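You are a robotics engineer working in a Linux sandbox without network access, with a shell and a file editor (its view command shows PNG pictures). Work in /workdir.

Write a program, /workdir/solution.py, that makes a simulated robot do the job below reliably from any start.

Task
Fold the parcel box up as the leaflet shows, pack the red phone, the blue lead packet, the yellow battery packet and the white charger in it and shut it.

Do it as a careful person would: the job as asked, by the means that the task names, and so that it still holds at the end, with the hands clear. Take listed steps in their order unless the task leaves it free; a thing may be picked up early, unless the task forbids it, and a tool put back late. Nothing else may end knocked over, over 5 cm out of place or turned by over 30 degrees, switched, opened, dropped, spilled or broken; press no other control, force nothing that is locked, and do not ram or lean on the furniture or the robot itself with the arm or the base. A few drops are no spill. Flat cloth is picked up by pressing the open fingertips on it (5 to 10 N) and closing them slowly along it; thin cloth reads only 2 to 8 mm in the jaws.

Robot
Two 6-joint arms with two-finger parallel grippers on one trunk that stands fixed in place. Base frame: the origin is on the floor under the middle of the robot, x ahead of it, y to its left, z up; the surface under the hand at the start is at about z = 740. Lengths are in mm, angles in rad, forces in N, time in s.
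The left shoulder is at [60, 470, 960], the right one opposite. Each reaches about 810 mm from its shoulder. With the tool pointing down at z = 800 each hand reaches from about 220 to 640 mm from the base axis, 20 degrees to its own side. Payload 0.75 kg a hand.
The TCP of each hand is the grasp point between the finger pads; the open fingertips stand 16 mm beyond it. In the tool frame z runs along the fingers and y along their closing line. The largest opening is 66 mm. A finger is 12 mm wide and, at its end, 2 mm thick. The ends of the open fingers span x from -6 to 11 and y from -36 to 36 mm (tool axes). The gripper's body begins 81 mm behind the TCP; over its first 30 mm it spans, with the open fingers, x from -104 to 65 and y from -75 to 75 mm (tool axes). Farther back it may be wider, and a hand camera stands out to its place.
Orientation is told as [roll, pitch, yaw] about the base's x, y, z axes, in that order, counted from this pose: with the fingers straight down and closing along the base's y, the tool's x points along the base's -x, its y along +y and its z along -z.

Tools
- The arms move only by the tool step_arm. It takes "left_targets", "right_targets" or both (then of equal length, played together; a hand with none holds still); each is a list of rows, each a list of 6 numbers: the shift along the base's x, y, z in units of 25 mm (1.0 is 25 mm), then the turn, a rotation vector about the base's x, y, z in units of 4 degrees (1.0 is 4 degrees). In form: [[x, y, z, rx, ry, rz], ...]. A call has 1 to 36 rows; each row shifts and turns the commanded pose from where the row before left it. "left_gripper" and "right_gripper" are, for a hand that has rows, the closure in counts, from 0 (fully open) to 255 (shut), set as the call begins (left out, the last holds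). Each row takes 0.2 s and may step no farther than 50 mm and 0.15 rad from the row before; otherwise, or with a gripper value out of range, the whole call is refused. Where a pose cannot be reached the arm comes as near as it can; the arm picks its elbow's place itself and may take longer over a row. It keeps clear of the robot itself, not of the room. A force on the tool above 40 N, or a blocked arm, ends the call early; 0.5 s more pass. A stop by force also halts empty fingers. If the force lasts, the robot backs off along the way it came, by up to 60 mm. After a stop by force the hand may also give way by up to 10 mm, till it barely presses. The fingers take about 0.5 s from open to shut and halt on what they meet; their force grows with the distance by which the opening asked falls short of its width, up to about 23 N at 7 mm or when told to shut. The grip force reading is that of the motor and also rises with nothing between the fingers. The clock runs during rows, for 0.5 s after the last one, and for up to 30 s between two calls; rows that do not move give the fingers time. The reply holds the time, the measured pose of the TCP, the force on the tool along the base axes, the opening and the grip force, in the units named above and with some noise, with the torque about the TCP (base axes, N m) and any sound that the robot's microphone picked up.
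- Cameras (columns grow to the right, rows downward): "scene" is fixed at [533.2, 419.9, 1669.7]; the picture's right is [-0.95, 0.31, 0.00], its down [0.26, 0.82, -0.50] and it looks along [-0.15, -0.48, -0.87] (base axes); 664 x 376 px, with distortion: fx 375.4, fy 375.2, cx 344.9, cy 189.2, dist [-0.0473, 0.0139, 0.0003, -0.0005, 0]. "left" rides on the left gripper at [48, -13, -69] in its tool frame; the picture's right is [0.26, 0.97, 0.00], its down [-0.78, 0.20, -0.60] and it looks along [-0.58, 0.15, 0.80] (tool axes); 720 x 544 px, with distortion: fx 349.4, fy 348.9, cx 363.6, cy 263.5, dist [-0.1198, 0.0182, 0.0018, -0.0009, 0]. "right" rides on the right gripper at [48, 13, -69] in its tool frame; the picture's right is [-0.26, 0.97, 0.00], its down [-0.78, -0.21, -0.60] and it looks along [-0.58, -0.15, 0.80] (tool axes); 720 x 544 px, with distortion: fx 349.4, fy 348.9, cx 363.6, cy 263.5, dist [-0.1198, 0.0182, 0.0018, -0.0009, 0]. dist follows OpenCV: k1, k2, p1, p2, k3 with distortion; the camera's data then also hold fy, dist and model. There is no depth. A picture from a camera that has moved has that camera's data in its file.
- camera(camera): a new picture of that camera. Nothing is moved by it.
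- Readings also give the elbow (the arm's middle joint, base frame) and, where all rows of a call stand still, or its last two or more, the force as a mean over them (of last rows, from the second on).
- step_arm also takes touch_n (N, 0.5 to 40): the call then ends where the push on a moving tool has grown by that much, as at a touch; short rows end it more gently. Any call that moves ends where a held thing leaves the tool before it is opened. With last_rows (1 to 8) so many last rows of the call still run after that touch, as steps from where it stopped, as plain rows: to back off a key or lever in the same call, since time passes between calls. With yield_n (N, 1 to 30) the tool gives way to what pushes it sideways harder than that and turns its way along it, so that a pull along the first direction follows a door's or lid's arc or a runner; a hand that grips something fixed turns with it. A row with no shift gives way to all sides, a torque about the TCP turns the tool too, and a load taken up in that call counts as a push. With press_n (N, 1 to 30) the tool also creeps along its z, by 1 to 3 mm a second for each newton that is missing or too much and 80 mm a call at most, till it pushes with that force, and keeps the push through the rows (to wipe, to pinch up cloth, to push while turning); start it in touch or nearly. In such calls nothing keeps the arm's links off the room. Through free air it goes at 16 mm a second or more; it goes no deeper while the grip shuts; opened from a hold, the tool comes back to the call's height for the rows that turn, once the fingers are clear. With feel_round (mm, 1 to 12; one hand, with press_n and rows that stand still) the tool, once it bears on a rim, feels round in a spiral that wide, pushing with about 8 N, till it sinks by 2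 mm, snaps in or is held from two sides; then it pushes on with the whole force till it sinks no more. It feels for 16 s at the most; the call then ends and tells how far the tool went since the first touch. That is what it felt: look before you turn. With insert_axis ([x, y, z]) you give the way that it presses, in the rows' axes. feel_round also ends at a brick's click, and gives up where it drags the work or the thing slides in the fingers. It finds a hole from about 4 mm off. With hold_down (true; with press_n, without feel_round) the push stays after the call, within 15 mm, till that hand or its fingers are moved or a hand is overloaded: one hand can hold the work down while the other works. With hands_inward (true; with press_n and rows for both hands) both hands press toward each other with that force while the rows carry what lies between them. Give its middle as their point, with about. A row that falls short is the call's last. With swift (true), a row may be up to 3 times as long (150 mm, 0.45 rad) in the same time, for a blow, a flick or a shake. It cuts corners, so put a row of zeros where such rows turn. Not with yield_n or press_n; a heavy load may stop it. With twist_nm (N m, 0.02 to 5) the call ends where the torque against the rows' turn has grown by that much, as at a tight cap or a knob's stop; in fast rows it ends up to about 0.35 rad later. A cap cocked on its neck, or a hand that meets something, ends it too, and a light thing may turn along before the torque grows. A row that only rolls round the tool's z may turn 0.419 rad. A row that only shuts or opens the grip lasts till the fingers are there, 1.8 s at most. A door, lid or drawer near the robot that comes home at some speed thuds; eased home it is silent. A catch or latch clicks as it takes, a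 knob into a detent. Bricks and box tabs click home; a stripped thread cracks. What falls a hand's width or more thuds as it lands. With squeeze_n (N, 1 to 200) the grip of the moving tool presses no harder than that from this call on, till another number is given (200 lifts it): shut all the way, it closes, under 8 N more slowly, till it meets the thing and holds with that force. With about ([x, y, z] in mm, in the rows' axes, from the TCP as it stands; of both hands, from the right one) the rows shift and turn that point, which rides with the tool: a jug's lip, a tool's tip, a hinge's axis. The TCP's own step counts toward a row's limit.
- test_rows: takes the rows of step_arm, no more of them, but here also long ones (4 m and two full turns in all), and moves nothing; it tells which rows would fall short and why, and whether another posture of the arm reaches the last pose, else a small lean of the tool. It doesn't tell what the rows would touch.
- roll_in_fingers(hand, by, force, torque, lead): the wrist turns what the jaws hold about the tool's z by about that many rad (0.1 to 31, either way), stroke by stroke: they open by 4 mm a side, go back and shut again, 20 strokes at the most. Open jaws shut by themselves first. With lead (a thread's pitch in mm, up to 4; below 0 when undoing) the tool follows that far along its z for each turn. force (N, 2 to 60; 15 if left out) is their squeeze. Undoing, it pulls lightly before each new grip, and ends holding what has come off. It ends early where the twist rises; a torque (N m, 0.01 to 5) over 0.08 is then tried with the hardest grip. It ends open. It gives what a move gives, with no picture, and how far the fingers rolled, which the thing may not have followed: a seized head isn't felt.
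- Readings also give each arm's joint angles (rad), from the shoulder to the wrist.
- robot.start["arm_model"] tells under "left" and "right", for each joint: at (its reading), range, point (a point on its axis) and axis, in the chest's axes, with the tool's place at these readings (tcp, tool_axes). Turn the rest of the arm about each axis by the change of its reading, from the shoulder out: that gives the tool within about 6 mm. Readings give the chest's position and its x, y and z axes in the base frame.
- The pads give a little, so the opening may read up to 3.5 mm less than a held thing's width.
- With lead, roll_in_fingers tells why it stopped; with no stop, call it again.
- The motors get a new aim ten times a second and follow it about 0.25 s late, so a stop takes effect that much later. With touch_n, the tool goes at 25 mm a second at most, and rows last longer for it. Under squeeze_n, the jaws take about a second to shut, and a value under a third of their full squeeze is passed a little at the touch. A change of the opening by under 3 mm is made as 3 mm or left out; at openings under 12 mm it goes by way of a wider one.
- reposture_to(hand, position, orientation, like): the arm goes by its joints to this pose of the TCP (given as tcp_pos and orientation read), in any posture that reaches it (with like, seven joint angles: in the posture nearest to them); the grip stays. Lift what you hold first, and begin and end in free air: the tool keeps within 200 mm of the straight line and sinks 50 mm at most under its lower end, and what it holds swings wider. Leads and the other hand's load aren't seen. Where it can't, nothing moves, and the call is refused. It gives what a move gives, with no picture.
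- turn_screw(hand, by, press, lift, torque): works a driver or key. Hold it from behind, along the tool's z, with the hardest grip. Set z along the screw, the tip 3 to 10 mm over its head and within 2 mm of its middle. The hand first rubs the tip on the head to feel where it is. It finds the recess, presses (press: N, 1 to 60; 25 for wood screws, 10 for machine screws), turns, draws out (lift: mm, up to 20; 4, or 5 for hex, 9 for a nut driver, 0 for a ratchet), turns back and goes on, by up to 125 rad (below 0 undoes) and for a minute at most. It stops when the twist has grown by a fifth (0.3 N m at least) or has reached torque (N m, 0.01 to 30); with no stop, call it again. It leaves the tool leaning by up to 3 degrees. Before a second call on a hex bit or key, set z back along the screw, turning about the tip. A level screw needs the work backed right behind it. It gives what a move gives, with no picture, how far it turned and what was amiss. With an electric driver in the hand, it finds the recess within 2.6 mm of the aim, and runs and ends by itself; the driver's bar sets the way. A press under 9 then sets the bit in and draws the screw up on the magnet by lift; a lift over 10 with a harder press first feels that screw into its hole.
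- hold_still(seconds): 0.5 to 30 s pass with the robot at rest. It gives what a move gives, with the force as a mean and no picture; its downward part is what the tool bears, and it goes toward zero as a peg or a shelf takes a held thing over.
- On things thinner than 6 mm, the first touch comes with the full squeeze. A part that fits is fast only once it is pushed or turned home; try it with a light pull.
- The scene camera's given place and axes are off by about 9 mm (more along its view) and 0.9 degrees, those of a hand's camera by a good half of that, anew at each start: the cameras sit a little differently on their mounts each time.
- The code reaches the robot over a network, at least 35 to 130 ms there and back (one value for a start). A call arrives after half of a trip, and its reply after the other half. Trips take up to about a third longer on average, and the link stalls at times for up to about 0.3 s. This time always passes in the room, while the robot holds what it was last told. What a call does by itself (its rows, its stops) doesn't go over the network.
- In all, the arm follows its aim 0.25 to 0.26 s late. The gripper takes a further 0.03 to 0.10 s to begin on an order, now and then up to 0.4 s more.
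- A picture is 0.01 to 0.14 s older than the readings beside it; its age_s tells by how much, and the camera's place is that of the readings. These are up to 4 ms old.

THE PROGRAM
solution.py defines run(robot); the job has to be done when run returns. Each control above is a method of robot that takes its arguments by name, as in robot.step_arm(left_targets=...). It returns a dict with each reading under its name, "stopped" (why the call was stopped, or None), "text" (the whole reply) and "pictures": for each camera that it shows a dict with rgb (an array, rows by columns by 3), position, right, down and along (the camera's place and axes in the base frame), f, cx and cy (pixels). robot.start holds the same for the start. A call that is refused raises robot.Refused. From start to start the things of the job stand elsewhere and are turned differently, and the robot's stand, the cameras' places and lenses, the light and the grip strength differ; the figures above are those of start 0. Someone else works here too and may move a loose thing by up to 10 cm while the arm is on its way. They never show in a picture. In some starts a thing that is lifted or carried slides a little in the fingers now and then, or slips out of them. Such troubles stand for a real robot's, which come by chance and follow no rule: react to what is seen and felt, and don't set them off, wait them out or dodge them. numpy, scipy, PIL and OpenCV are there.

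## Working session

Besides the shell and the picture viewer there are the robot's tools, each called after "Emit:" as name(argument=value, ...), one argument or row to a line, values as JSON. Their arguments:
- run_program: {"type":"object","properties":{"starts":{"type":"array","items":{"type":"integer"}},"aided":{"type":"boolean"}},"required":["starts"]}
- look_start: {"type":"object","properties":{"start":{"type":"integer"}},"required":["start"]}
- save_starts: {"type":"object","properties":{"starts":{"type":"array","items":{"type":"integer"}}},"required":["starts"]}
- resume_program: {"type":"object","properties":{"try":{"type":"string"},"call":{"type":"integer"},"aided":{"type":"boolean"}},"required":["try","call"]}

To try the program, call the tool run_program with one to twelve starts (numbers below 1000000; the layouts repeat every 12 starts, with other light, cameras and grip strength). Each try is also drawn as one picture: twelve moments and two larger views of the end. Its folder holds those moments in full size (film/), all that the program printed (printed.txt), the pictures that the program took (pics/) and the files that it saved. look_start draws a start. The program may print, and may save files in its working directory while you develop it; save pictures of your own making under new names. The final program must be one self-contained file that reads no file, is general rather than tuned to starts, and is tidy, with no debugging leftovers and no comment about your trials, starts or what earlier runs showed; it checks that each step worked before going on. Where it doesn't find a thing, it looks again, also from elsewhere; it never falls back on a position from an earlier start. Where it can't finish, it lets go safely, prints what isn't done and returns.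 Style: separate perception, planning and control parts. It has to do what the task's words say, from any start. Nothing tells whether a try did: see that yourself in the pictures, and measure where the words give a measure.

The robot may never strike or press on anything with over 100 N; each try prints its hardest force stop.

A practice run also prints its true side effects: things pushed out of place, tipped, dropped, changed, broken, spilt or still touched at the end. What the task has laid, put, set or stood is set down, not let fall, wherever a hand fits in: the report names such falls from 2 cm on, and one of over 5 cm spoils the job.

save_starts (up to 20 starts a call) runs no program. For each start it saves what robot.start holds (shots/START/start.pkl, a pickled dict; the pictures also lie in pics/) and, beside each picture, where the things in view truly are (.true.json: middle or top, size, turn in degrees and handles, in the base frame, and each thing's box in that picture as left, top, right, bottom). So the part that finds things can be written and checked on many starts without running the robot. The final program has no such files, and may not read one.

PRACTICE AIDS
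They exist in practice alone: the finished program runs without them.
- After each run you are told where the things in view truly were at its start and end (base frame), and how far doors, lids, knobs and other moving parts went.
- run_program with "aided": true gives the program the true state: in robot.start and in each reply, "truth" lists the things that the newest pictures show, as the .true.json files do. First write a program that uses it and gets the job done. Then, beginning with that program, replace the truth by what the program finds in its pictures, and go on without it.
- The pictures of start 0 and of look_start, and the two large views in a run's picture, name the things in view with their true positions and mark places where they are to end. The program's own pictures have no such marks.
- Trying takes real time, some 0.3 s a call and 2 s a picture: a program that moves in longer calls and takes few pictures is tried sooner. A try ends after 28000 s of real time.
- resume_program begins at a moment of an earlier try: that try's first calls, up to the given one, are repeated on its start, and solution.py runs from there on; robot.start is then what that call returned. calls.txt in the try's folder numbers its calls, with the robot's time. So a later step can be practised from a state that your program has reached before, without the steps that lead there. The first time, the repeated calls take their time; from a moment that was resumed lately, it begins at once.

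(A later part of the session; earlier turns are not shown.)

```bash
cd /workdir; cat src/c_moves.py
```

```text
# ======================================================================================
# Planning: what the hands do at each fold
#
# A script is a generator of the actions below, told in the box frame. It reads the hinge angles from a dict that
# is kept up to date while it runs, so the same script can be rehearsed and then performed.
# ======================================================================================

# A pose of the tip, and a force to push with at a point of the tip frame.
Aim = namedtuple("Aim", "p R force point")
# Goes to an aim through free air and looks at the box from there.
Approach = namedtuple("Approach", "side aim grip")
# Follows the aims at pace (mm a row) and stays for wait (s). A free move ends out of touch.
Move = namedtuple("Move", "side aims grip squeeze pace wait free", defaults=(None, None, 8, 0, False))
# Presses harder, along the aim's force at first, till the hand is at the aim, and stays there.
Push = namedtuple("Push", "side aim wait")
# Presses a panel onto the table with both fingertips and stays so.
Hold = namedtuple("Hold", "side panel x y azimuth lean spin width force", defaults=(0, OPEN, 19))
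# Takes a hand out of the way.
Leave = namedtuple("Leave", "side")
# Tells for some hinges the lowest, likeliest and highest angle that they may have now, or have if the tabs have clicked.
Expect = namedtuple("Expect", "ranges clicked", defaults=(None,))
# Looks, from elsewhere if need be, till these hinges' angles are known.
Look = namedtuple("Look", "side hinges", defaults=((),))
# Picks a thing up from wherever it lies.
Take = namedtuple("Take", "name grasp")

MIDDLE = (TIP_MIDDLE, 0, 0)
SHUT = 0.0
SKIN = CARD / 2


def aim_at(p, R, point=MIDDLE, force=(0, 0, 0)):
    """The aim that puts a point of the tip frame at p, pushing there with the force."""
    return Aim(np.asarray(p, float) - R @ point, R, np.asarray(force, float), np.asarray(point, float))


def carried(frame, aim):
    return Aim(*compose(frame, aim), frame.R @ aim.force, aim.point)


def raised(aim, height):
    return Aim(aim.p + height * UP, aim.R, np.zeros(3), aim.point)


def backed(aim, distance):
    return Aim(aim.p - distance * aim.R[:, 2], aim.R, np.zeros(3), aim.point)


def tool(azimuth, lean=0, spin=0):
    """The fingers lean toward the azimuth, their closing line level; with no spin the camera looks that way too."""
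    return yaw(azimuth) @ pitch(-lean) @ yaw(spin) @ DOWN


def along(radius, angle, behind=0.0):
    """The point (u, z) that far along a panel raised by the angle, and behind it on its outer side."""
    c, s = cos_sin(angle)
    return np.array([radius * c + behind * s, radius * s - behind * c])


class Plane:
    """Aims in the upright plane across a hinge: u runs outward from the hinge, z up from it.

    The fingers close along u. Roll tips the wrist inward; pad tells how far outward from between the fingers
    the meant point lies; flip turns the hand about its fingers by that many quarter turns, about one either way."""

    def __init__(self, side, hinge, azimuth, flip):
        self.side, self.azimuth, self.flip = side, azimuth, flip
        self.origin, self.outward = np.r_[hinge, SKIN], np.r_[cos_sin(azimuth), 0]

    def aim(self, point, roll, pad, push=(0, 0)):
        R = yaw(self.azimuth) @ pitch(-roll) @ tool(90 * self.flip)
        return aim_at(self.origin + point[0] * self.outward + point[1] * UP, R, (TIP_MIDDLE, -np.sign(self.flip) * pad, 0),
                      push[0] * self.outward + push[1] * UP)


def flattened(hold):
    """The hinges that a hold takes down with it."""
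    return [name for name in ("back wall", "lid") if hold.panel in carried_by(name)]


def hold_aim(hold, angles, gap=0.0, force=0.0):
    corner = (TIP_MIDDLE if not hold.lean else TIP_BACK if hold.spin else TIP_FRONT, 0, 0)
    point = place(panel_poses(angles)[hold.panel], [(hold.x, hold.y, CARD + gap)])[0] if angles else (hold.x, hold.y, CARD + gap)
    return aim_at(point, tool(hold.azimuth, hold.lean, hold.spin), corner, (0, 0, -force))


def landing(angles, hold):
    """Brings a hand down for a hold."""
    def at(share, gap=0.0, force=0.0):
        return hold_aim(hold, {name: share * angles[name] for name in flattened(hold)}, gap, force)

    yield Approach(hold.side, raised(at(1, 8), 55), hold.width)
    yield Move(hold.side, [at(1, 8)], pace=12, free=True)
    if sum(angles[name] for name in flattened(hold)) > 3:
        yield Move(hold.side, [at(share) for share in (1, 0.8, 0.6, 0.4, 0.2, 0.05)], pace=10)
    yield Move(hold.side, [at(0), at(0, 0, hold.force)], pace=4)
    yield Expect({name: (0, 0, 0) for name in flattened(hold) if angles[name] > 1})


def pinch_up(angles, hinge, plane, length, inset, roll=32):
    """Starts a crease: one fingertip presses just inside it, the other squeezes the panel's edge and lifts it."""
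    side, span = plane.side, length + inset - 2

    def at(roll, width, force=0, rise=0, pull=0):
        return plane.aim((-inset - 1, SKIN + rise), roll, -width / 2 - 1, (-pull, -force))

    if angles[hinge] < 7:
        yield Approach(side, at(-2, OPEN, rise=45), OPEN)
    for _ in range(3):
        if angles[hinge] >= 7:
            return
        yield Move(side, [at(-2, OPEN, rise=8)], pace=12, free=True)
        yield Move(side, [at(-2, OPEN), at(-2, OPEN, 20)], pace=3)
        yield Move(side, [at(-2, span + 2, 22, pull=4)], span - 18, 18, wait=0.8)
        yield Move(side, [at(0.6 * roll, span - 1, 20, pull=4), at(roll, span - 3, 18, pull=3)], wait=4)
        yield Move(side, [at(0.7 * roll, span, 8), at(0.4 * roll, span, 4)], squeeze=6)
        yield Move(side, [at(0.2 * roll, OPEN, rise=3), at(-2, OPEN, rise=8), at(-2, OPEN, rise=45)], OPEN, free=True)
        yield Expect({hinge: (-2, 14, 36)})
        yield Look(side, [hinge])
    if angles[hinge] < 7:
        raise Trouble(f"the {hinge} does not come up")


def sweep_over(plane, length, start, end, radius, width=OPEN, roll=-2):
    """Takes a raised panel by its edge with the outer finger's pad, and over to the end angle."""
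    def at(point):
        return plane.aim(point, roll, width / 2)

    height, start = along(length, start)[1], start if start > 45 else min(start, 12)
    edge = along(length, start)
    beside = np.array([edge[0] + 9, max(edge[1] - 12, 1)])
    yield Approach(plane.side, at((beside[0], height + 32)), width)
    yield Move(plane.side, [at(beside + (0, 10))], pace=12, free=True)
    path = [beside]
    for angle in [*np.arange(start, end - 3, 10), end]:
        if angle <= 90:
            u, z = along(length - 7, angle)
            path.append((u, max(z - 1.5 * (length - 7 - radius), 1)))
        else:
            path.append(along(radius, angle, SKIN))
    yield Move(plane.side, [at(point) for point in path], pace=9)


def overfold(angles, hinge, plane, length, upright, rest):
    """Folds a panel so far past the rest angle that it springs back to it."""
    radius, end = length - 12, min((rest + 1) / 0.6, 172)
    yield from sweep_over(plane, length, angles[hinge], end, radius)
    yield Push(plane.side, plane.aim(along(radius, end, SKIN), -2, OPEN / 2, along(1, end + 90)), 6)
    back = [along(radius, angle, 3) for angle in np.arange(end - 20, 105, -20)]
    back += [(-upright, radius), (-upright, length + 8), (15, length + 45)]
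    yield Move(plane.side, [plane.aim(point, -2, OPEN / 2) for point in back], pace=14, free=True)
    yield Expect({hinge: (min(angles[hinge], 70) - 20, rest, 120)})


def fold_side(angles, sx, hold, flip):
    name, ears = side_name(sx), [ear_name(sx, sy) for sy in (1, -1)]
    plane = Plane(OTHER[hold.side], (sx * SIDE_X, -52 * np.sign(hold.y)), 90 - 90 * sx, flip)
    rest = 90.5 if angles[name] < 70 else 93
    yield hold
    yield from pinch_up(angles, name, plane, SIDE_LENGTH, 5.5)
    yield from overfold(angles, name, plane, SIDE_LENGTH, 8, rest)
    yield Expect({ear: (-50, -20, 6) for ear in ears})
    yield Look(plane.side, [name])


def fold_ear(angles, sx, sy, hold, lean):
    """Swings an ear in with one finger, then pinches it against its side so that it comes to rest square."""
    side, name, R = OTHER[hold.side], ear_name(sx, sy), tool(-90 * sy, lean)

    def at(inward, forward, pad, height=15):
        point = (sx * (SIDE_X - inward), sy * (EAR_Y - forward), height)
        return aim_at(point, R, (TIP_BACK, sx * sy * pad, 0))

    def behind_ear(angle, gap=SKIN, height=15):
        reach, inward = along(42, angle, gap)
        return at(inward, -reach, OPEN / 2, height)

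    yield hold
    yield Look(side, [name])
    if angles[name] < 50:
        yield Approach(side, behind_ear(angles[name], 14, 85), OPEN)
        yield Move(side, [behind_ear(angles[name], 14)], pace=12, free=True)
        yield Move(side, [behind_ear(angle) for angle in np.linspace(angles[name], 108, 9)], pace=10, wait=1.2)
        yield Move(side, [at(40, -66, OPEN / 2)], pace=12)
    else:
        yield Approach(side, at(30, -66, -OPEN / 2, 85), OPEN)
    yield Move(side, [at(30, forward, -OPEN / 2) for forward in (-66, 0, 30)], pace=12)
    yield Move(side, [at(10 - SKIN, 38, 0)], 20, wait=6)
    straighten = [at(inward, 45, OPEN / 2, height) for inward, height in ((-8, 45), (4, 45), (4, 45), (-4, 50), (-4, 100))]
    yield Move(side, [at(20, 45, 0), *straighten], OPEN, pace=12, free=True)
    yield Expect({side_name(sx): (70, 89, 104), name: (-40, 89, 120)})
    yield Look(side, [side_name(sx), name])


def crease_inner_wall(angles, hold, flip):
    """Folds the inner wall flat onto the front wall, which breaks both creases of the wall's top."""
    side = OTHER[hold.side]
    yield hold
    yield from pinch_up(angles, "inner wall", Plane(side, (0, TOP_Y), -90, flip), TOP_Y - INNER_EDGE, 1, 29)
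    plane = Plane(side, (0, INNER_Y), -90, flip)
    yield from sweep_over(plane, INNER_Y - INNER_EDGE, angles["wall top"] + angles["inner wall"], 85, 38)

    def at(angle, force=0):
        return plane.aim(along(34, angle) + (0, 2), -5, 11, (0, -force))

    yield Move(side, [at(85)], 22, wait=0.4)
    yield Move(side, [*map(at, range(105, 166, 15)), at(177, 4), at(177, 16)], pace=10, wait=5)
    yield Move(side, [*map(at, (170, 150, 120, 100)), plane.aim((-6, 100), -5, 11)], pace=14, free=True)
    yield Expect({"wall top": (11, 11, 11), "inner wall": (30, 89, 120)})
    yield Look(side, ["inner wall"])


def strip_point(wall, top, inner, radius, behind=0.0):
    """A point of the inner wall, seen from the front crease; the angles are counted from the table."""
    return along(FRONT_Y - TOP_Y, wall) + along(TOP_Y - INNER_Y, top) + along(radius, inner, behind)


def raise_front_wall(angles, hold, flip):
    """Takes the upright inner wall by its faces and pulls the front wall up by it."""
    side = OTHER[hold.side]
    plane = Plane(side, (0, FRONT_Y), -90, flip)

    def at(wall, inner=90, force=0, rise=0):
        return plane.aim(strip_point(wall, wall + 8, inner, 35) + (0, rise), inner - 90, 0, along(force, wall + 90))

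    yield hold
    wall, inner = angles["front wall"], angles["front wall"] + angles["wall top"] + angles["inner wall"]
    yield Approach(side, raised(at(wall, (inner + 90) / 2), 60), OPEN)
    yield Move(side, [at(wall, (inner + 90) / 2)], free=True)
    yield Move(side, [at(wall)], SHUT, wait=1.2)
    pulls = [(5, 90, 4), (15, 90, 7), (30, 90, 5), (45, 90, 4), (60, 90, 3), (75, 88, 3), (85, 86, 3)]
    yield Move(side, [at(*pull) for pull in pulls if pull[0] > wall], pace=6, wait=3)
    yield Move(side, [at(60), at(50)], pace=10)
    yield Move(side, [at(50), at(50), plane.aim((15, 85), 0, 0), plane.aim((15, 135), -5, 0)], OPEN, pace=15, free=True)
    yield Expect({"front wall": (0, 46, 76), "inner wall": (0, 32, 110)})
    yield Look(side, ["front wall", "inner wall"])


def lock_front_wall(angles, hold, flip, press_roll, press_flip):
    """Rolls the inner wall over the ears, pinches the double wall, and presses its tabs home with the other hand."""
    side, helper, opening = OTHER[hold.side], hold.side, 43
    plane = Plane(side, (-12, FRONT_Y), -90, flip)

    def on_inner_wall(wall, inner, gap=0):
        return plane.aim(along(59, wall) + along(np.interp(inner, (110, 165), (38, 31)), inner, gap), -18, -opening / 2 - 2)

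    def on_top(height, force=0, behind=0):
        return Plane(helper, (88, FRONT_Y + 4.5 + behind), 180, press_flip).aim((0, 60 + height), press_roll, 0, (0, -force))

    wall, inner = angles["front wall"], angles["front wall"] + angles["wall top"] + angles["inner wall"]
    if wall < 80 or inner < 220:
        yield hold
        yield Approach(side, raised(on_inner_wall(wall, inner, 20), 45), opening)
        yield Move(side, [on_inner_wall(wall, inner, 20)], pace=15, free=True)
        turns = [(wall + 5, inner), (70, 110), (85, 140), (89, 165), (89, 187)]
        yield Move(side, [on_inner_wall(max(wall, pair[0]), max(inner, pair[1])) for pair in turns])
        for width, height, roll in ((35, 42, -18), (31, 34, -18), (25, 29, -14), (17, 24, -6)):
            yield Move(side, [plane.aim((SKIN, height), roll, width / 2, (-3, -2))], width, wait=0.4)
    else:
        yield Approach(side, plane.aim((-3.3, 115), 0, 0), 50)
        yield Move(side, [plane.aim((-6, 22), 0, 0)], pace=10, free=True)
    yield Move(side, [plane.aim((SKIN, 20), 0, 5, (-2, 0))], SHUT, wait=1.4)
    pinch = plane.aim((-1, 22), 0, 4, (0, -8))
    yield Move(side, [pinch], wait=0.4)
    yield Expect({"front wall": (90, 90, 90), "wall top": (58, 58, 58), "inner wall": (-45, 121, 123)})
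    yield Approach(helper, on_top(30, behind=45), OPEN)
    for force in (22, 25, 27) if angles["inner wall"] > 100 else ():
        yield Expect({"inner wall": (121, 121, 121)})
        yield Move(helper, [on_top(14), on_top(8)], SHUT, free=True)
        yield Move(helper, [on_top(0), on_top(-1, 10), on_top(-2, force)], pace=4, wait=0.4)
        for squeeze in (12, 7, 4, 2, 12, 3):
            if angles["wall top"] < 80:
                yield Move(side, [pinch], SHUT, squeeze, wait=0.6)
                yield Expect({}, {"wall top": (86, 86, 86), "inner wall": (93, 93, 93)})
        if angles["wall top"] > 80:
            yield Move(helper, [on_top(-3, force)], pace=4, wait=0.4)
            yield Move(side, [plane.aim((-3.3, 22), 0, 0)], 30, wait=0.4)
        else:
            yield Move(side, [pinch], SHUT, wait=0.8)
        yield Move(helper, [on_top(-3), on_top(16), on_top(30, behind=45)], pace=12, free=True)
        if angles["wall top"] > 80:
            yield Leave(helper)
            yield Move(side, [plane.aim((-3.3, 115), 0, 0)], pace=15, free=True)
            yield Expect({"front wall": (30, 90, 94)})
            break
    else:
        yield from landing(angles, hold)
        yield Move(side, [plane.aim(point, 0, 0) for point in ((10, 30), (25, 70), (25, 150))], OPEN, pace=10, free=True)
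        yield Expect({"front wall": (30, 51, 94), "wall top": (10, 38, 60), "inner wall": (25, 64, 125)})
    yield Look(side, ["front wall", "wall top", "inner wall"])


def lid_point(wall, lid, radius, behind=SKIN):
    """A point of the lid, seen from the back crease; lid is the angle of its own crease."""
    return along(LID_Y - BACK_Y, wall) + along(radius, wall + lid, behind)


def raise_back_wall(angles, hold, flip):
    """Scoops the lid up by its flap till the back wall stands and the lid's crease is broken."""
    side = OTHER[hold.side]
    plane = Plane(side, (0, BACK_Y), 90, flip)
    yield hold
    if angles["back wall"] + angles["lid"] < 4:
        yield from pinch_up(angles, "flap", Plane(side, (0, FLAP_Y), 90, flip), FLAP_EDGE - FLAP_Y, 10)
    start = angles["back wall"] + 0.75 * angles["lid"]
    below, clear = max(start - 5, 0), np.clip(along(20, angles["flap"])[1], 2, 6)
    yield Approach(side, plane.aim(along(270, start) + (0, 40), -30, OPEN / 2), OPEN)
    yield Move(side, [plane.aim(along(269, below) + (0, rise), -42, OPEN / 2) for rise in (14, clear + 1)], free=True)
    swing = [plane.aim(along(np.interp(angle, (0, 50), (242, 232)), angle) + (0, clear),
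                       np.interp(angle, (20, 70), (-42, -20)), OPEN / 2) for angle in np.linspace(below, 90, 13)]
    yield Move(side, swing, pace=10)

    def at(lid):
        return plane.aim(lid_point(90, lid, 177, 0), -20 - 0.3 * lid, 17)

    yield Move(side, [at(0)], 34, wait=0.4)
    yield Move(side, [*map(at, range(8, 41, 8))], wait=3)
    back = [plane.aim(along(radius, angle), -20, 17) for radius, angle in ((232, 80), (232, 70), (300, 65))]
    yield Move(side, [at(20), at(0), *back], pace=14, free=True)
    yield Expect({"back wall": (0, 42, 70), "lid": (0, 16, 36), "flap": (0, 19, 40)})
    yield Look(side, ["back wall", "lid"])


def fold_wing(angles, sx, hold, flip):
    name, plane = wing_name(sx), Plane(OTHER[hold.side], (sx * WING_X, 250), 90 - 90 * sx, flip)
    yield hold
    yield from pinch_up(angles, name, plane, WING_LENGTH, 11)
    yield from overfold(angles, name, plane, WING_LENGTH, 12, 101)
    yield Look(plane.side, [name])


def fold_flap(angles, hold, flip):
    side, length = OTHER[hold.side], FLAP_EDGE - FLAP_Y
    plane = Plane(side, (0, FLAP_Y), 90, flip)

    def at(point, force=0):
        return plane.aim(point, -25, 12, (-force, 0))

    def at_edge(angle, depth, force=0, gap=0):
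        return at(along(length, angle) + (0.47 * depth + gap, -depth), force)

    yield hold
    yield from pinch_up(angles, "flap", plane, length, 10)
    start = angles["flap"]
    depth = min(9, along(length, start)[1] - 2)
    yield Approach(side, raised(at_edge(start, depth, gap=12), 50), 24)
    yield Move(side, [at_edge(start, depth, gap=12)], pace=12, free=True)
    rise = [at_edge(start, depth, 3), *(at_edge(angle, 9, 3) for angle in (22, 35, 50) if angle > start + 3)]
    yield Move(side, rise + [at(along(37, angle, SKIN), 2) for angle in (65, 80, 95, 108)], pace=7, wait=4)
    yield Move(side, [at((8, 40)), at((22, 62)), at((40, 110))], pace=12, free=True)
    yield Expect({"flap": (10, 60, 90)})
    yield Look(side, ["flap"])


def flap_point(wall, lid, flap, radius, behind=SKIN):
    return lid_point(wall, lid, FLAP_Y - LID_Y, 0) + along(radius, wall + lid + flap, behind)


def lift_lid(angles, side, flip):
    """Takes the flat lid up by its flap; let go from above, it stays high enough for a finger to get under it."""
    plane = Plane(side, (0, BACK_Y), 90, flip)

    def at(wall, lid, flap, radius=32):
        return plane.aim(flap_point(wall, lid, flap, radius, 0), wall + lid + flap - 90, 0)

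    now = np.array([angles["back wall"], angles["lid"], angles["flap"]])
    top = np.array([36, 15, now[2] - 8])
    yield Approach(side, at(*now, 85), 44)
    now = np.array([angles["back wall"], angles["lid"], angles["flap"]])
    yield Move(side, [at(*now, 60), at(*now)], free=True)
    yield Move(side, [at(*now)], SHUT, wait=1)
    yield Move(side, [at(*(now + share * (top - now))) for share in np.linspace(0.2, 1, 5)], wait=2)
    yield Move(side, [at(*top), at(*top), at(*top, 70), at(*top, 110)], OPEN, pace=12, free=True)
    yield Expect({"back wall": (-1, 6, 30), "lid": (-1, 7, 24), "flap": (20, top[2], 90)})
    yield Look(side, ["back wall", "lid"])


def scoop_lid(angles, side, flip):
    """Gets a finger's pad under the lid's end and swings it upright, after which it stays half raised."""
    plane = Plane(side, (0, BACK_Y), 90, flip)

    def under(wall, lid, gap=0, back=0):
        slope = np.interp(wall + lid, (15, 90), (32, 55))
        tip = lid_point(wall, lid, FLAP_Y - LID_Y) + along(-18, max(slope, wall + lid), gap) + along(back, slope)
        return plane.aim(tip, slope - 90, OPEN / 2)

    yield Approach(side, under(angles["back wall"], angles["lid"], 10, 70), OPEN)
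    now = np.array([angles["back wall"], angles["lid"]])
    yield Move(side, [under(*now, 10)], pace=12, free=True)
    yield Move(side, [under(*(now + share * ((85, 18) - now))) for share in np.linspace(0, 1, 10)], pace=10, wait=3)
    yield Move(side, [under(70, 14), under(55, 12), under(42, 10, 12), under(42, 10, 12, 75)], pace=14, free=True)
    yield Expect({"back wall": (-1, 36, 70), "lid": (-1, 9, 36), "flap": (20, angles["flap"], 90)})
    yield Look(side, ["back wall", "lid"])


def shut_lid(angles, side, flip, back_flip):
    """One hand brings the lid forward and backs the box; the other takes the lid's corner and tucks the flap in."""
    backer = OTHER[side]
    back, front = Plane(backer, (0, BACK_Y), 90, back_flip), Plane(side, (0, BACK_Y), 90, flip)

    def before_box(y, z):
        return aim_at((0, y, z), tool(90, 62), (TIP_BACK, 0, 0))

    def behind_lid(wall, lid, radius, roll, gap=SKIN):
        return back.aim(lid_point(wall, lid, radius, gap), roll, -OPEN / 2 - 2)

    def astride(lid, flap, on_lid, on_flap, rise=0):
        upper, lower = lid_point(90, lid, FLAP_Y - LID_Y - on_lid), flap_point(90, lid, flap, on_flap)
        span = upper - lower
        return front.aim((upper + lower) / 2 + (0, rise), np.degrees(np.arctan2(span[1], span[0])), 0), np.hypot(*span)

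    def on_lid(lid, roll, width, force=0):
        return front.aim(lid_point(90, lid, 125), roll, width / 2, (0, -force))

    yield Leave(side)
    yield Look(backer, ["back wall", "lid"])
    if angles["back wall"] + angles["lid"] < 10:
        yield from lift_lid(angles, backer, back_flip)
    yield Approach(side, before_box(-135, 85), 30)
    yield Move(side, [before_box(-110, 42), before_box(-84, 40)])
    if 8 < angles["back wall"] + angles["lid"] < 32:
        yield from scoop_lid(angles, backer, back_flip)
    if angles["back wall"] + angles["lid"] < 30:
        raise Trouble("the lid does not come up")
    wall, lid = angles["back wall"], angles["lid"]
    if wall + lid < 65:
        radius = np.interp(wall + lid, (20, 50), (135, 110))
        outside = back.aim(lid_point(wall, lid, radius, 12) + (75, 15), -62, -OPEN / 2 - 2)
        yield Approach(backer, outside, OPEN)
        yield Move(backer, [behind_lid(wall, lid, radius, -62, 12), behind_lid(wall, lid, radius, -62)], pace=10)
        yield Move(backer, [behind_lid(wall + share * (60 - wall), lid + share * (18 - lid), radius - 20 * share, -62)
                            for share in (0.33, 0.66, 1)], pace=10)
    else:
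        yield Approach(backer, behind_lid(wall, lid, 70, -46, 40), OPEN)
        yield Move(backer, [behind_lid(wall, lid, 60, -46, 8)], pace=10)
    yield Move(backer, [behind_lid(*pose, -46) for pose in ((75, 22, 70), (90, 30, 50), (90, 45, 50), (90, 60, 50))], wait=1)
    yield Expect({"back wall": (90, 90, 90), "lid": (34, 52, 70), "flap": (20, angles["flap"], 90)})
    yield Move(side, [before_box(-135, 45), before_box(-165, 110)], pace=14, free=True)
    yield Look(side, ["lid", "flap"])
    yield Approach(side, astride(angles["lid"], angles["flap"], 32, 38, 40)[0], OPEN)
    lid, flap = angles["lid"], angles["flap"]
    yield Move(side, [astride(lid, flap, 32, 38, 5)[0]], free=True)
    tuck = [((lid + 60) / 2, (flap + 74) / 2, 32, 37), (59, 80, 33, 36), (61, 95, 34, 35), (63, 110, 35, 33),
            (69, 110, 35, 31), (73, 107, 35, 29), (78, 101, 35, 24)]
    for stage in tuck:
        aim, width = astride(*stage)
        yield Move(side, [aim], width, pace=5, wait=0.2)
    yield Move(side, [on_lid(80, 8, 42)])
    yield Move(side, [on_lid(81, 8, OPEN)], OPEN, wait=0.4)
    yield Move(side, [on_lid(90, 5, OPEN), on_lid(90, 5, OPEN, 8)], pace=4, wait=4)
    yield Expect({"back wall": (90, 90, 90), "lid": (92, 92, 92), "flap": (87, 87, 87)})
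    yield Move(backer, [behind_lid(70, 50, 80, -46, 20), behind_lid(50, 50, 120, -35, 40)], pace=10, free=True)
    yield Move(side, [on_lid(90, 5, OPEN), raised(on_lid(90, 5, OPEN), 110)], pace=12, free=True)
    yield Leave(backer)
    yield Expect({"back wall": (60, 89, 92), "lid": (30, 93, 100)})
    yield Look(side, ["back wall", "lid"])


# ---- things ----

Grasp = namedtuple("Grasp", "side azimuth lean spin")
CARRY, HOVER, PULL_OPENING = 75.0, 85.0, 22.0


def grasp_aim(name, grasp, rise=0.0, force=0.0):
    """The aim for holding a thing across its width, in the thing's frame."""
    point = (0, 0, THINGS[name].size[2] / 2 - 2 + rise)
    return aim_at(point, tool(grasp.azimuth, grasp.lean, grasp.spin), force=(0, 0, -force))


def pull_aim(name, grasp, rise=0.0, force=0.0):
    """The aim for pressing the fingertips on a thing's top, in the thing's frame."""
    return aim_at((0, 0, THINGS[name].size[2] + rise), tool(grasp.azimuth, grasp.lean, grasp.spin),
                  (TIP_BACK if grasp.spin else TIP_FRONT, 0, 0), (0, 0, -force))


def grasp_opening(name):
    return min(THINGS[name].size[0] + 18, OPEN)


def berth_frame(name):
    return on_table((*THINGS[name].berth, 0), CARD)


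def set_down(name, grasp, frame):
    def at(rise, force=0):
        return carried(frame, grasp_aim(name, grasp, rise, force))

    yield Move(grasp.side, [at(CARRY), at(28)], pace=10, free=True)
    yield Move(grasp.side, [at(0), at(0, 3)], pace=4)
    yield Move(grasp.side, [at(0)], THINGS[name].size[0] + 4, wait=0.4)
    yield Move(grasp.side, [at(110)], pace=10, free=True)


def stow(angles, name, take, azimuth):
    put = take._replace(azimuth=azimuth)
    yield Take(name, take)
    yield Approach(put.side, carried(berth_frame(name), grasp_aim(name, put, CARRY)), None)
    yield from set_down(name, put, berth_frame(name))


# ---- the leaflet's steps: the least angles that show each to be done, and the scripts that can do it ----

Step = namedtuple("Step", "name least options")
FLIPS = (1, -1)
SKEWED = (1, -1, 0.9, -0.9, 1.1, -1.1)


def variants(script, *choices):
    return [lambda angles, chosen=chosen: script(angles, *chosen) for chosen in itertools.product(*choices)]


def side_step(sx):
    holds = [Hold(side, "base", -18 * sx, 68 * HANDED[side], -90 * HANDED[side], lean) for lean in (33, 24) for side in SIDES]
    return Step(f"fold up the {side_name(sx)}", {side_name(sx): 85}, variants(fold_side, [sx], holds, FLIPS))


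def ear_step(sx, sy):
    side, wall = ("left", "front wall") if sy > 0 else ("right", "back wall")
    holds = [Hold(side, wall, 0, -108 * sy, 90 * sy, lean) for lean in (30, 20)]
    return Step(f"turn in the {ear_name(sx, sy)}", {ear_name(sx, sy): 82}, variants(fold_ear, [sx], [sy], holds, (30, 24)))


def front_steps():
    near, far = ([Hold("right", "base", 0, y, -90, lean, 0, 12) for lean in (33, 25)] for y in (20, 76))
    return [Step("crease the inner wall", {"inner wall": 55}, variants(crease_inner_wall, near, FLIPS)),
            Step("raise the front wall", {"front wall": 28}, variants(raise_front_wall, near, FLIPS)),
            Step("lock the front wall", {"front wall": 83, "wall top": 65, "inner wall": 85},
                 variants(lock_front_wall, far, FLIPS, (34, 27), FLIPS))]


def back_step():
    holds = [Hold("left", "base", 0, 8, 90, lean, 180) for lean in (33, 25)]
    return Step("raise the back wall", {"back wall": 22, "lid": 7}, variants(raise_back_wall, holds, FLIPS))


def lid_steps():
    def holds(x):
        return [Hold("left", "lid", x, 164, 90, lean) for lean in (33, 25)]

    wings = [Step(f"fold in the {wing_name(sx)}", {wing_name(sx): 93}, variants(fold_wing, [sx], holds(-8 * sx), SKEWED))
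             for sx in (1, -1)]
    return [*wings, Step("crease the tuck flap", {"flap": 45}, variants(fold_flap, holds(8), FLIPS)),
            Step("shut the lid", {"back wall": 82, "lid": 86}, variants(shut_lid, ["left"], FLIPS, FLIPS))]


FOLDING = [side_step(1), side_step(-1), *(ear_step(sx, sy) for sy in (1, -1) for sx in (1, -1)), *front_steps(), back_step()]
CLOSING = lid_steps()
```

```bash
cd /workdir; cat src/d_control.py
```

```text
# ======================================================================================
# Control
# ======================================================================================

class Stopped(Trouble):
    """The robot ended a move early."""


def weight_torques(side, q):
    """What the arm's own weight asks of each joint, in N m."""
    tip, places, axes = arm_chain(side, q)
    centres = [*(places[1:5] + places[2:6]) / 2, tip.p + tip.R @ [-10, 0, -121]]
    torques = np.zeros(6)
    for last, (centre, mass) in enumerate(zip(centres, (0.8, 0.35, 0.4, 0.15, 0.65)), 2):
        torques[:last] += (axes * np.cross(centre - places, -9.81e-3 * mass * UP)).sum(1)[:last]
    return torques


def tcp_pose(side, q):
    tip = tip_pose(side, q)
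    return Pose(tip.p - TIP_AHEAD * tip.R[:, 2], tip.R)


def joints_at_tcp(side, tcp, near):
    """The joint angles at a pose of the TCP; those given as near where the pose doesn't settle them."""
    q = joints_for(side, Pose(tcp.p + TIP_AHEAD * tcp.R[:, 2], tcp.R))
    return q if np.abs(q - near).max() < 0.3 else near


def wrench_of(aim):
    return np.r_[aim.force, np.cross(aim.R @ aim.point, aim.force)]


class Arm:
    """Turns wanted joint angles and tool forces into rows, making up for sag, friction and the joints' give.

    A Kalman filter learns how far the robot's commanded pose is from the one kept here (shift and turn), each
    joint's friction, and a small shift that holds only near the present posture."""

    SAG = np.array([0, 3.3, 1.45, 12, 13, 0]) * 1e-3
    GIVE = 1 / np.array([130, 250, 400, 80, 80, 10.0])
    FRICTION = np.array([2.7, 18, 6.5, 2.3, 3.5, 3.4]) * 1e-3
    SCATTER = np.array([1, 2, 2, 1.5, 2, 2]) * 1e-3
    SHIFT, TURN, RUB, LOCAL = slice(0, 3), slice(3, 6), slice(6, 12), slice(12, 15)

    def __init__(self, side, reply):
        self.side = side
        self.read(reply)
        self.slip, self.learnt_at = np.zeros(6), self.q
        self.x = np.r_[np.zeros(6), self.FRICTION, np.zeros(3)]
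        self.P = np.diag(np.r_[np.zeros(6), 0.25 * self.FRICTION, np.ones(3)] ** 2)
        self.restart()

    def read(self, reply):
        coarse = np.delete(reply[self.side + "_joint angles"], 2)
        R = Rotation.from_euler("xyz", reply[self.side + "_orientation"]).as_matrix() @ DOWN
        fine = joints_at_tcp(self.side, Pose(np.array(reply[self.side + "_tcp_pos"]), R), coarse)
        self.q = fine if np.abs(fine - coarse).max() < 0.01 else coarse
        self.width = reply[self.side + "_gripper_width"]

    def restart(self):
        """Takes the robot's command to lie where the arm stands."""
        self.command = tcp_pose(self.side, self.q - self.SAG * weight_torques(self.side, self.q))
        self.goal, self.loaded, self.wrench = self.q.copy(), self.q.copy(), np.zeros(6)
        self.x[:6], self.P[:6], self.P[:, :6] = 0, 0, 0
        self.P[:6, :6] = np.diag([5.0] * 3 + [0.015] * 3) ** 2

    def fall_short(self, before, wanted, lack):
        """Takes note of a row that the robot ended that far before the wanted pose, and the call with it."""
        share = 1 - min(lack / max(np.linalg.norm(wanted.p - before.p), 1), 1)
        self.command = Pose(before.p + share * (wanted.p - before.p), turn(share * turn_vector(wanted.R @ before.R.T)) @ before.R)
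        self.P[:6, :6] += np.diag([3.0] * 3 + [0.01] * 3) ** 2

    def lag(self):
        return np.linalg.norm(tip_pose(self.side, self.q).p - tip_pose(self.side, self.goal).p)

    def fade(self, q):
        return np.exp(-2 * np.linalg.norm((q - self.learnt_at)[:3]))

    def rubbing(self, weights):
        """The share of each joint's friction that is at work; the shoulder's grows with its load."""
        return self.slip * [1, 0.45 + abs(weights[1]) / 11.8, 1, 1, 1, 1]

    def row(self, goal, wrench):
        q = goal + self.GIVE * (jacobian(self.side, goal).T @ wrench) * 1e-3
        self.slip = np.clip(self.slip + (q - self.loaded) / 0.003, -1, 1)
        self.goal, self.loaded, self.wrench = goal, q, wrench
        weights = weight_torques(self.side, q)
        wanted = tcp_pose(self.side, q - self.SAG * weights + self.x[self.RUB] * self.rubbing(weights))
        shift = wanted.p - self.x[self.SHIFT] - self.fade(q) * self.x[self.LOCAL] - self.command.p
        spin = turn_vector(wanted.R @ turn(-self.x[self.TURN]) @ self.command.R.T)
        share = 1 / max(np.linalg.norm(shift) / 49, np.linalg.norm(spin) / 0.147, 1)
        self.command = Pose(self.command.p + share * shift, turn(share * spin) @ self.command.R)
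        return (share * np.r_[shift / 25, np.degrees(spin) / 4]).tolist()

    def learn(self):
        """Learns from where the arm came to rest in free air."""
        fade, self.learnt_at = self.fade(self.q), self.q
        keep = np.r_[np.ones(12), [fade] * 3]
        self.x, self.P = keep * self.x, np.outer(keep, keep) * self.P + np.diag(1 - keep ** 2)
        command = Pose(self.command.p + self.x[self.SHIFT] + self.x[self.LOCAL], self.command.R @ turn(self.x[self.TURN]))
        told, weights = joints_at_tcp(self.side, command, self.q), weight_torques(self.side, self.q)
        miss = self.q - (told + self.SAG * weights - self.x[self.RUB] * self.rubbing(weights))
        if told is self.q or np.abs(miss).max() > 0.06:
            return
        inverse = np.linalg.pinv(jacobian(self.side, told))
        H = np.c_[inverse[:, :3], inverse[:, 3:] @ command.R, -np.diag(self.rubbing(weights)), inverse[:, :3]]
        noise = np.diag(self.SCATTER ** 2 + (self.x[self.RUB] * (1 - np.abs(self.slip))) ** 2)
        noise += inverse @ np.diag([0.3] * 3 + [0.005] * 3) ** 2 @ inverse.T
        gain = self.P @ H.T @ np.linalg.inv(H @ self.P @ H.T + noise)
        self.x = self.x + gain @ miss
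        self.P = self.P - gain @ H @ self.P


class Rig:
    """Plays paths on the robot's arms and takes its pictures."""

    def __init__(self, robot):
        self.robot, self.gains, self.clicks = robot, {}, 0
        self.arms = {side: Arm(side, robot.start) for side in SIDES}

    def view(self, side, reply=None):
        picture = (reply or self.robot.camera(camera=side))["pictures"][side]
        self.gains[side] = grey_balance(picture["rgb"], self.gains.get(side))
        return View(side, picture, {side: arm.q for side, arm in self.arms.items()},
                    {side: arm.width for side, arm in self.arms.items()}, self.gains[side])

    def play(self, paths, grip=None, squeeze=None, free=False, carrying=False):
        """Follows lists of (joint angles, wrench), one for each arm that moves; the rest is told of the first.

        Neither card that slides out of the fingers nor a row that falls short ends it at once."""
        (side, path), *_ = paths.items()
        orders = {} if grip is None else {side + "_gripper": int(np.clip(255 * (1 - grip / OPEN), 0, 255))}
        if orders or squeeze:
            orders["squeeze_n"] = squeeze or 200
        arm, other = self.arms[side], self.arms[OTHER[side]]
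        kept, done, breaks = [(other.goal, other.wrench)] * len(path), 0, 0
        while done < len(path) and breaks < 8:
            stopped = self.step({name: points[done:done + 36] for name, points in paths.items()}, orders)
            row = re.search(r"row (\d+)", stopped or "")
            if not stopped:
                done += 36
            elif row and "out of reach" in stopped:
                done, breaks = done + int(row.group(1)), breaks + 1
            elif row and "left the tool" in stopped and not carrying:
                done, breaks, paths = done + int(row.group(1)) - 1, breaks + 2, {**paths, other.side: kept}
            else:
                raise Stopped(re.split(r";| \(the", stopped)[0])
        if done < len(path) or arm.lag() > 30:
            self.step({side: [(arm.q, np.zeros(6))] * 12}, {})
            if arm.lag() > 15:
                arm.restart()
            raise Stopped(f"the {side} arm is held up")
        if free and not breaks:
            arm.learn()

    def step(self, paths, orders):
        """Makes one call; returns why it ended early, if it did."""
        rows, commands = {side: [] for side in paths}, {side: [self.arms[side].command] for side in paths}
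        for side, path in paths.items():
            for point in path:
                rows[side].append(self.arms[side].row(*point))
                commands[side].append(self.arms[side].command)
        reply = self.robot.step_arm(**{side + "_targets": rows[side] for side in rows}, **orders)
        self.clicks += reply["text"].count("click")
        short = re.search(r"(\w+) hand out of reach.*?row (\d+).*?short by ([\d.]+) mm", reply["text"])
        for side, arm in self.arms.items():
            arm.read(reply)
            if "measured one" in (reply["stopped"] or ""):
                arm.restart()
            elif short and side in paths:
                arm.fall_short(*commands[side][int(short[2]) - 1:][:2], float(short[3]) * (side == short[1]))
        return reply["stopped"] or (short and short[0])


class Hands:
    """Carries out the actions of scripts, and keeps the belief up to date by looking."""

    def __init__(self, rig, belief, planner):
        self.rig, self.belief, self.planner = rig, belief, planner
        self.angles = belief.angles()
        self.touching = dict.fromkeys(SIDES, False)
        self.holds = dict.fromkeys(SIDES)
        self.loads = dict.fromkeys(SIDES)
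        self.pressed_down = {side: {} for side in SIDES}

    def tip(self, side):
        return tip_pose(side, self.rig.arms[side].q, self.belief.calibration(side))

    def aimed(self, side):
        return tip_pose(side, self.rig.arms[side].goal, self.belief.calibration(side))

    def joints(self, side, pose):
        q = joints_for(side, pose, self.belief.calibration(side))
        if joint_ease(q) < -6.5:
            raise Trouble(f"the {side} hand can't reach the work")
        return q

    def bodies(self, side):
        arm = self.rig.arms[side]
        return self.planner.arm_bodies(side, arm.q, arm.width)

    def follow(self, side, aims, grip=None, squeeze=None, pace=8, wait=0, free=False):
        """Moves on straight lines through aims that are told in the base frame."""
        arm, path = self.rig.arms[side], []
        start, wrench = self.aimed(side), arm.wrench
        for aim in aims:
            shift, spin = aim.p - start.p, turn_vector(aim.R @ start.R.T)
            more = wrench_of(aim) - wrench
            count = int(max(np.linalg.norm(shift) / pace, np.linalg.norm(spin) / 0.075, np.linalg.norm(more[:3]) / 5.01)) + 1
            for share in np.arange(1, count + 1) / count:
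                q = self.joints(side, Pose(start.p + share * shift, turn(share * spin) @ start.R))
                if np.abs(q - (path[-1][0] if path else arm.goal)).max() > 1:
                    raise Trouble(f"the {side} wrist can't follow the work")
                path.append((q, wrench + share * more))
            start, wrench = aim, wrench + more
        if not free and not self.touching[side]:
            self.belief.jostle()
        if grip:
            self.loads[side] = None
        self.touching[side], self.holds[side] = True, None
        self.rig.play({side: path + path[-1:] * round(wait / 0.2)}, grip, squeeze, free, bool(self.loads[side]))
        self.touching[side] = not free

    def push(self, side, aim, wait):
        force, held = aim.force, 0.0
        for _ in range(14):
            lag = place(aim, [aim.point])[0] - place(self.tip(side), [aim.point])[0]
            if abs(lag @ aim.force) > 1.5:
                force = force + 0.6 * lag
                force *= min(1, 22 / np.linalg.norm(force))
            else:
                held += 1.5
            if held >= wait:
                break
            self.follow(side, [aim._replace(force=force)], wait=0.8)
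        self.follow(side, [raised(aim, 0)])

    def withdraw(self, side, grip=None):
        """Backs a hand out of touch along its fingers, or upward where the arm can't do that."""
        if not self.touching[side]:
            return
        self.belief.suppose({name: (-1, angle * (0.1 if name == "back wall" else 0.6), angle + 6)
                             for name, angle in self.pressed_down[side].items()})
        self.pressed_down[side] = {}
        tip = self.aimed(side)
        here = Aim(*tip, np.zeros(3), np.zeros(3))
        back, home = -tip.R[:, 2], SHOULDER[side] - tip.p
        for way in (90 * back, 50 * back + 50 * UP, 90 * UP + 0.08 * home, 50 * back, 50 * UP + 0.1 * home, 0.15 * home):
            if joint_ease(joints_for(side, Pose(tip.p + way, tip.R), self.belief.calibration(side))) > -4:
                return self.follow(side, [here, here, here._replace(p=tip.p + way)], grip, pace=12, free=True)
        raise Trouble(f"the {side} hand can't back away")

    def travel(self, side, q, grip=None):
        """Goes to a posture through free air; the other hand makes way unless it is at work."""
        self.withdraw(side)
        arm, other = self.rig.arms[side], OTHER[side]
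        width = max(arm.width, grip or 0)
        idle = not self.touching[other] and not self.parked(other) and q is not PARK
        if idle and gap(self.planner.arm_bodies(side, q, width), self.bodies(other)) < 45:
            self.park(other)
        try:
            postures = self.planner.route(side, arm.goal, q, width, self.bodies(other), self.loads[side])
        except Trouble:
            if not idle:
                raise
            self.park(other)
            postures = self.planner.route(side, arm.goal, q, width, self.bodies(other), self.loads[side])
        self.rig.play({side: [(q, np.zeros(6)) for q in postures]}, grip, None, True, bool(self.loads[side]))

    def parked(self, side):
        return np.abs(self.rig.arms[side].goal - PARK).max() < 0.1

    def park(self, side):
        if not self.parked(side):
            self.travel(side, PARK)

    def observe(self, side, search=False):
        """Takes a picture and corrects the belief by it; returns the view, and whether it showed the box."""
        view = self.rig.view(side)
        self.belief.take_in(view, self.loads[side])
        borne = self.belief.update(view, search and not any(self.touching.values()))
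        self.angles.update(self.belief.angles())
        return view, borne > 8

    def tour(self, side, target, count):
        """Takes a hand to one after another of the postures from which it sees the target."""
        arm = self.rig.arms[side]
        obstacle = self.bodies(OTHER[side]) if self.touching[OTHER[side]] else self.planner.arm_bodies(OTHER[side], PARK, OPEN)
        postures = list(self.planner.viewpoints(side, target, arm.width, obstacle))
        for _ in range(count):
            postures = [q for q in postures if np.linalg.norm(q - arm.goal) > 0.7]
            if not postures:
                return
            self.travel(side, min(postures, key=lambda q: np.linalg.norm(q - arm.goal)))
            yield

    def look(self, side, hinges=()):
        def unknown():
            return [name for name in hinges if name in self.belief.unsure]

        if hinges and not unknown():
            return
        seen = not self.parked(side) and self.observe(side)[1]
        for _ in range(2):
            if seen and not unknown():
                return
            name = (unknown() or ["base"])[0]
            target = place(panel_poses(self.angles, self.belief.frame)[name], PANELS[name].solid.corners).mean(0)
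            for _ in self.tour(side, target, 3):
                seen = self.observe(side, not seen)[1] or seen
                if seen and name not in self.belief.unsure:
                    break
        if not seen or unknown():
            raise Trouble(f"the {(unknown() or ['box'])[0]} can't be made out")

    def approach(self, side, aim, grip):
        for _ in range(4):
            goal = carried(self.belief.frame, aim)
            self.travel(side, self.joints(side, goal), grip)
            if self.observe(side)[1]:
                if np.linalg.norm(carried(self.belief.frame, aim).p - goal.p) < 15:
                    return
            else:
                for _ in self.tour(side, self.belief.frame.p, 3):
                    if self.observe(side, True)[1]:
                        break
                else:
                    raise Trouble("the box can't be made out")
                if np.linalg.norm(carried(self.belief.frame, aim).p - goal.p) < 6:
                    return self.travel(side, self.joints(side, carried(self.belief.frame, aim)))
        raise Trouble("the box doesn't stay in its place")

    def hold(self, *holds):
        if all(self.holds[hold.side] == hold and self.rig.arms[hold.side].wrench.any() for hold in holds):
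            return
        for side in SIDES:
            self.withdraw(side)
        for hold in holds:
            if flattened(hold):
                self.look(hold.side, flattened(hold))
            lifted = {name: self.angles[name] for name in ("back wall", "lid") if flattened(hold) and self.angles[name] > 4}
            self.perform(landing(self.angles, hold))
            self.holds[hold.side], self.pressed_down[hold.side] = hold, lifted

    def slide(self, pressing, way):
        """Carries each hand's pressing aim along with the frame of what it presses on, through close-set spots.

        Returns the spot that was reached."""
        def path(side, aims):
            pulls = [(b.p - a.p) / max(np.linalg.norm(b.p - a.p), 3) * -0.45 * b.force[2] for a, b in itertools.pairwise(aims)]
            points = [(self.joints(side, aim), wrench_of(aim._replace(force=aim.force + pull))) for aim, pull in zip(aims[1:], pulls)]
            return points + points[-1:] * 2

        courses = {side: [carried(on_table(spot, self.belief.x[HEIGHT]), aim) for spot in way] for side, aim in pressing.items()}
        legs = courses
        self.holds.update(dict.fromkeys(pressing))
        with contextlib.suppress(Stopped):
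            for _ in range(2):
                self.rig.play({side: path(side, aims) for side, aims in legs.items()})
                lags = {side: (aims[-1].p - self.tip(side).p) * [1, 1, 0] for side, aims in courses.items()}
                if max(map(np.linalg.norm, lags.values())) < 3:
                    break
                legs = {side: [aims[-1], aims[-1]._replace(p=aims[-1].p + lags[side])] for side, aims in courses.items()}
        misses = sum(np.linalg.norm([aim.p - self.tip(side).p for aim in aims], axis=1) for side, aims in courses.items())
        return way[misses.argmin()]

    def drag(self, holds, way):
        """Slides the box along a list of spots, unless it turns out not to lie at the first."""
        for side in SIDES:
            if side != holds[0].side:
                self.park(side)
        self.hold(*holds)
        offset = self.belief.spot - way[0]
        if np.abs(offset).max() < 15:
            self.belief.loosen(SPOT, (6, 6, 3))
            self.belief.x[SPOT] = self.slide({hold.side: hold_aim(hold, {}, 0, hold.force) for hold in holds},
                                             way + offset * np.linspace(1, 0, len(way))[:, None])
        for hold in holds:
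            self.withdraw(hold.side)
        self.look(holds[0].side)

    def hover(self, name, side, aim, grip):
        """Goes to an aim in a thing's frame and takes a close look; returns the frame as it is seen from there."""
        expected = self.belief.things[name]
        self.travel(side, self.joints(side, carried(on_table(expected, self.belief.x[HEIGHT]), aim)), grip)
        view = self.rig.view(side)
        self.belief.take_in(view)
        if not self.belief.find_on_table(name, [view]):
            del self.belief.things[name]
            raise Trouble(f"the {name} is no longer where it was")
        if np.abs(self.belief.things[name] - expected).max() > 18:
            raise Trouble(f"the {name} has been moved")
        return on_table(self.belief.things[name], self.belief.x[HEIGHT])

    def pull(self, name, grasp, way):
        side = grasp.side
        frame = self.hover(name, side, backed(pull_aim(name, grasp), HOVER), OPEN)
        self.follow(side, [carried(frame, pull_aim(name, grasp, 10))], PULL_OPENING, pace=12, free=True)
        self.follow(side, [carried(frame, pull_aim(name, grasp, 0, force)) for force in (0, 10)], pace=4)
        way = way + (self.belief.things[name] - way[0]) * np.linspace(1, 0, len(way))[:, None]
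        self.belief.things[name] = self.slide({side: pull_aim(name, grasp, 0, 10)}, way)
        self.withdraw(side)

    def take(self, name, grasp):
        side, aim = grasp.side, grasp_aim(name, grasp)
        frame = self.hover(name, side, backed(aim, HOVER), OPEN)
        self.follow(side, [carried(frame, backed(aim, 34))], grasp_opening(name), pace=14, free=True)
        self.follow(side, [carried(frame, aim)], pace=6)
        self.follow(side, [carried(frame, aim)], SHUT, wait=0.8)
        if abs(self.rig.arms[side].width + 1.5 - THINGS[name].size[0]) > 5:
            raise Trouble(f"the fingers missed the {name}")
        self.loads[side] = THING_SOLIDS[name], Pose(-aim.p @ aim.R, aim.R.T)
        del self.belief.things[name]
        self.follow(side, [carried(frame, raised(aim, CARRY))], pace=10, free=True)

    def perform(self, script, frame=None):
        """Runs a script that is told in the box frame, or else in the given frame."""
        clicks = self.rig.clicks
        for action in script:
            here = frame or self.belief.frame
            if isinstance(action, Move):
                self.follow(action.side, [carried(here, aim) for aim in action.aims], *action[2:])
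            elif isinstance(action, Push):
                self.push(action.side, carried(here, action.aim), action.wait)
            elif isinstance(action, Approach):
                self.approach(*action)
            elif isinstance(action, Hold):
                self.hold(action)
            elif isinstance(action, Take):
                self.take(*action)
            elif isinstance(action, Leave):
                self.park(action.side)
            elif isinstance(action, Look):
                self.look(*action)
            else:
                self.belief.suppose(action.clicked if action.clicked and self.rig.clicks > clicks else action.ranges)
                self.angles.update(self.belief.angles())
```

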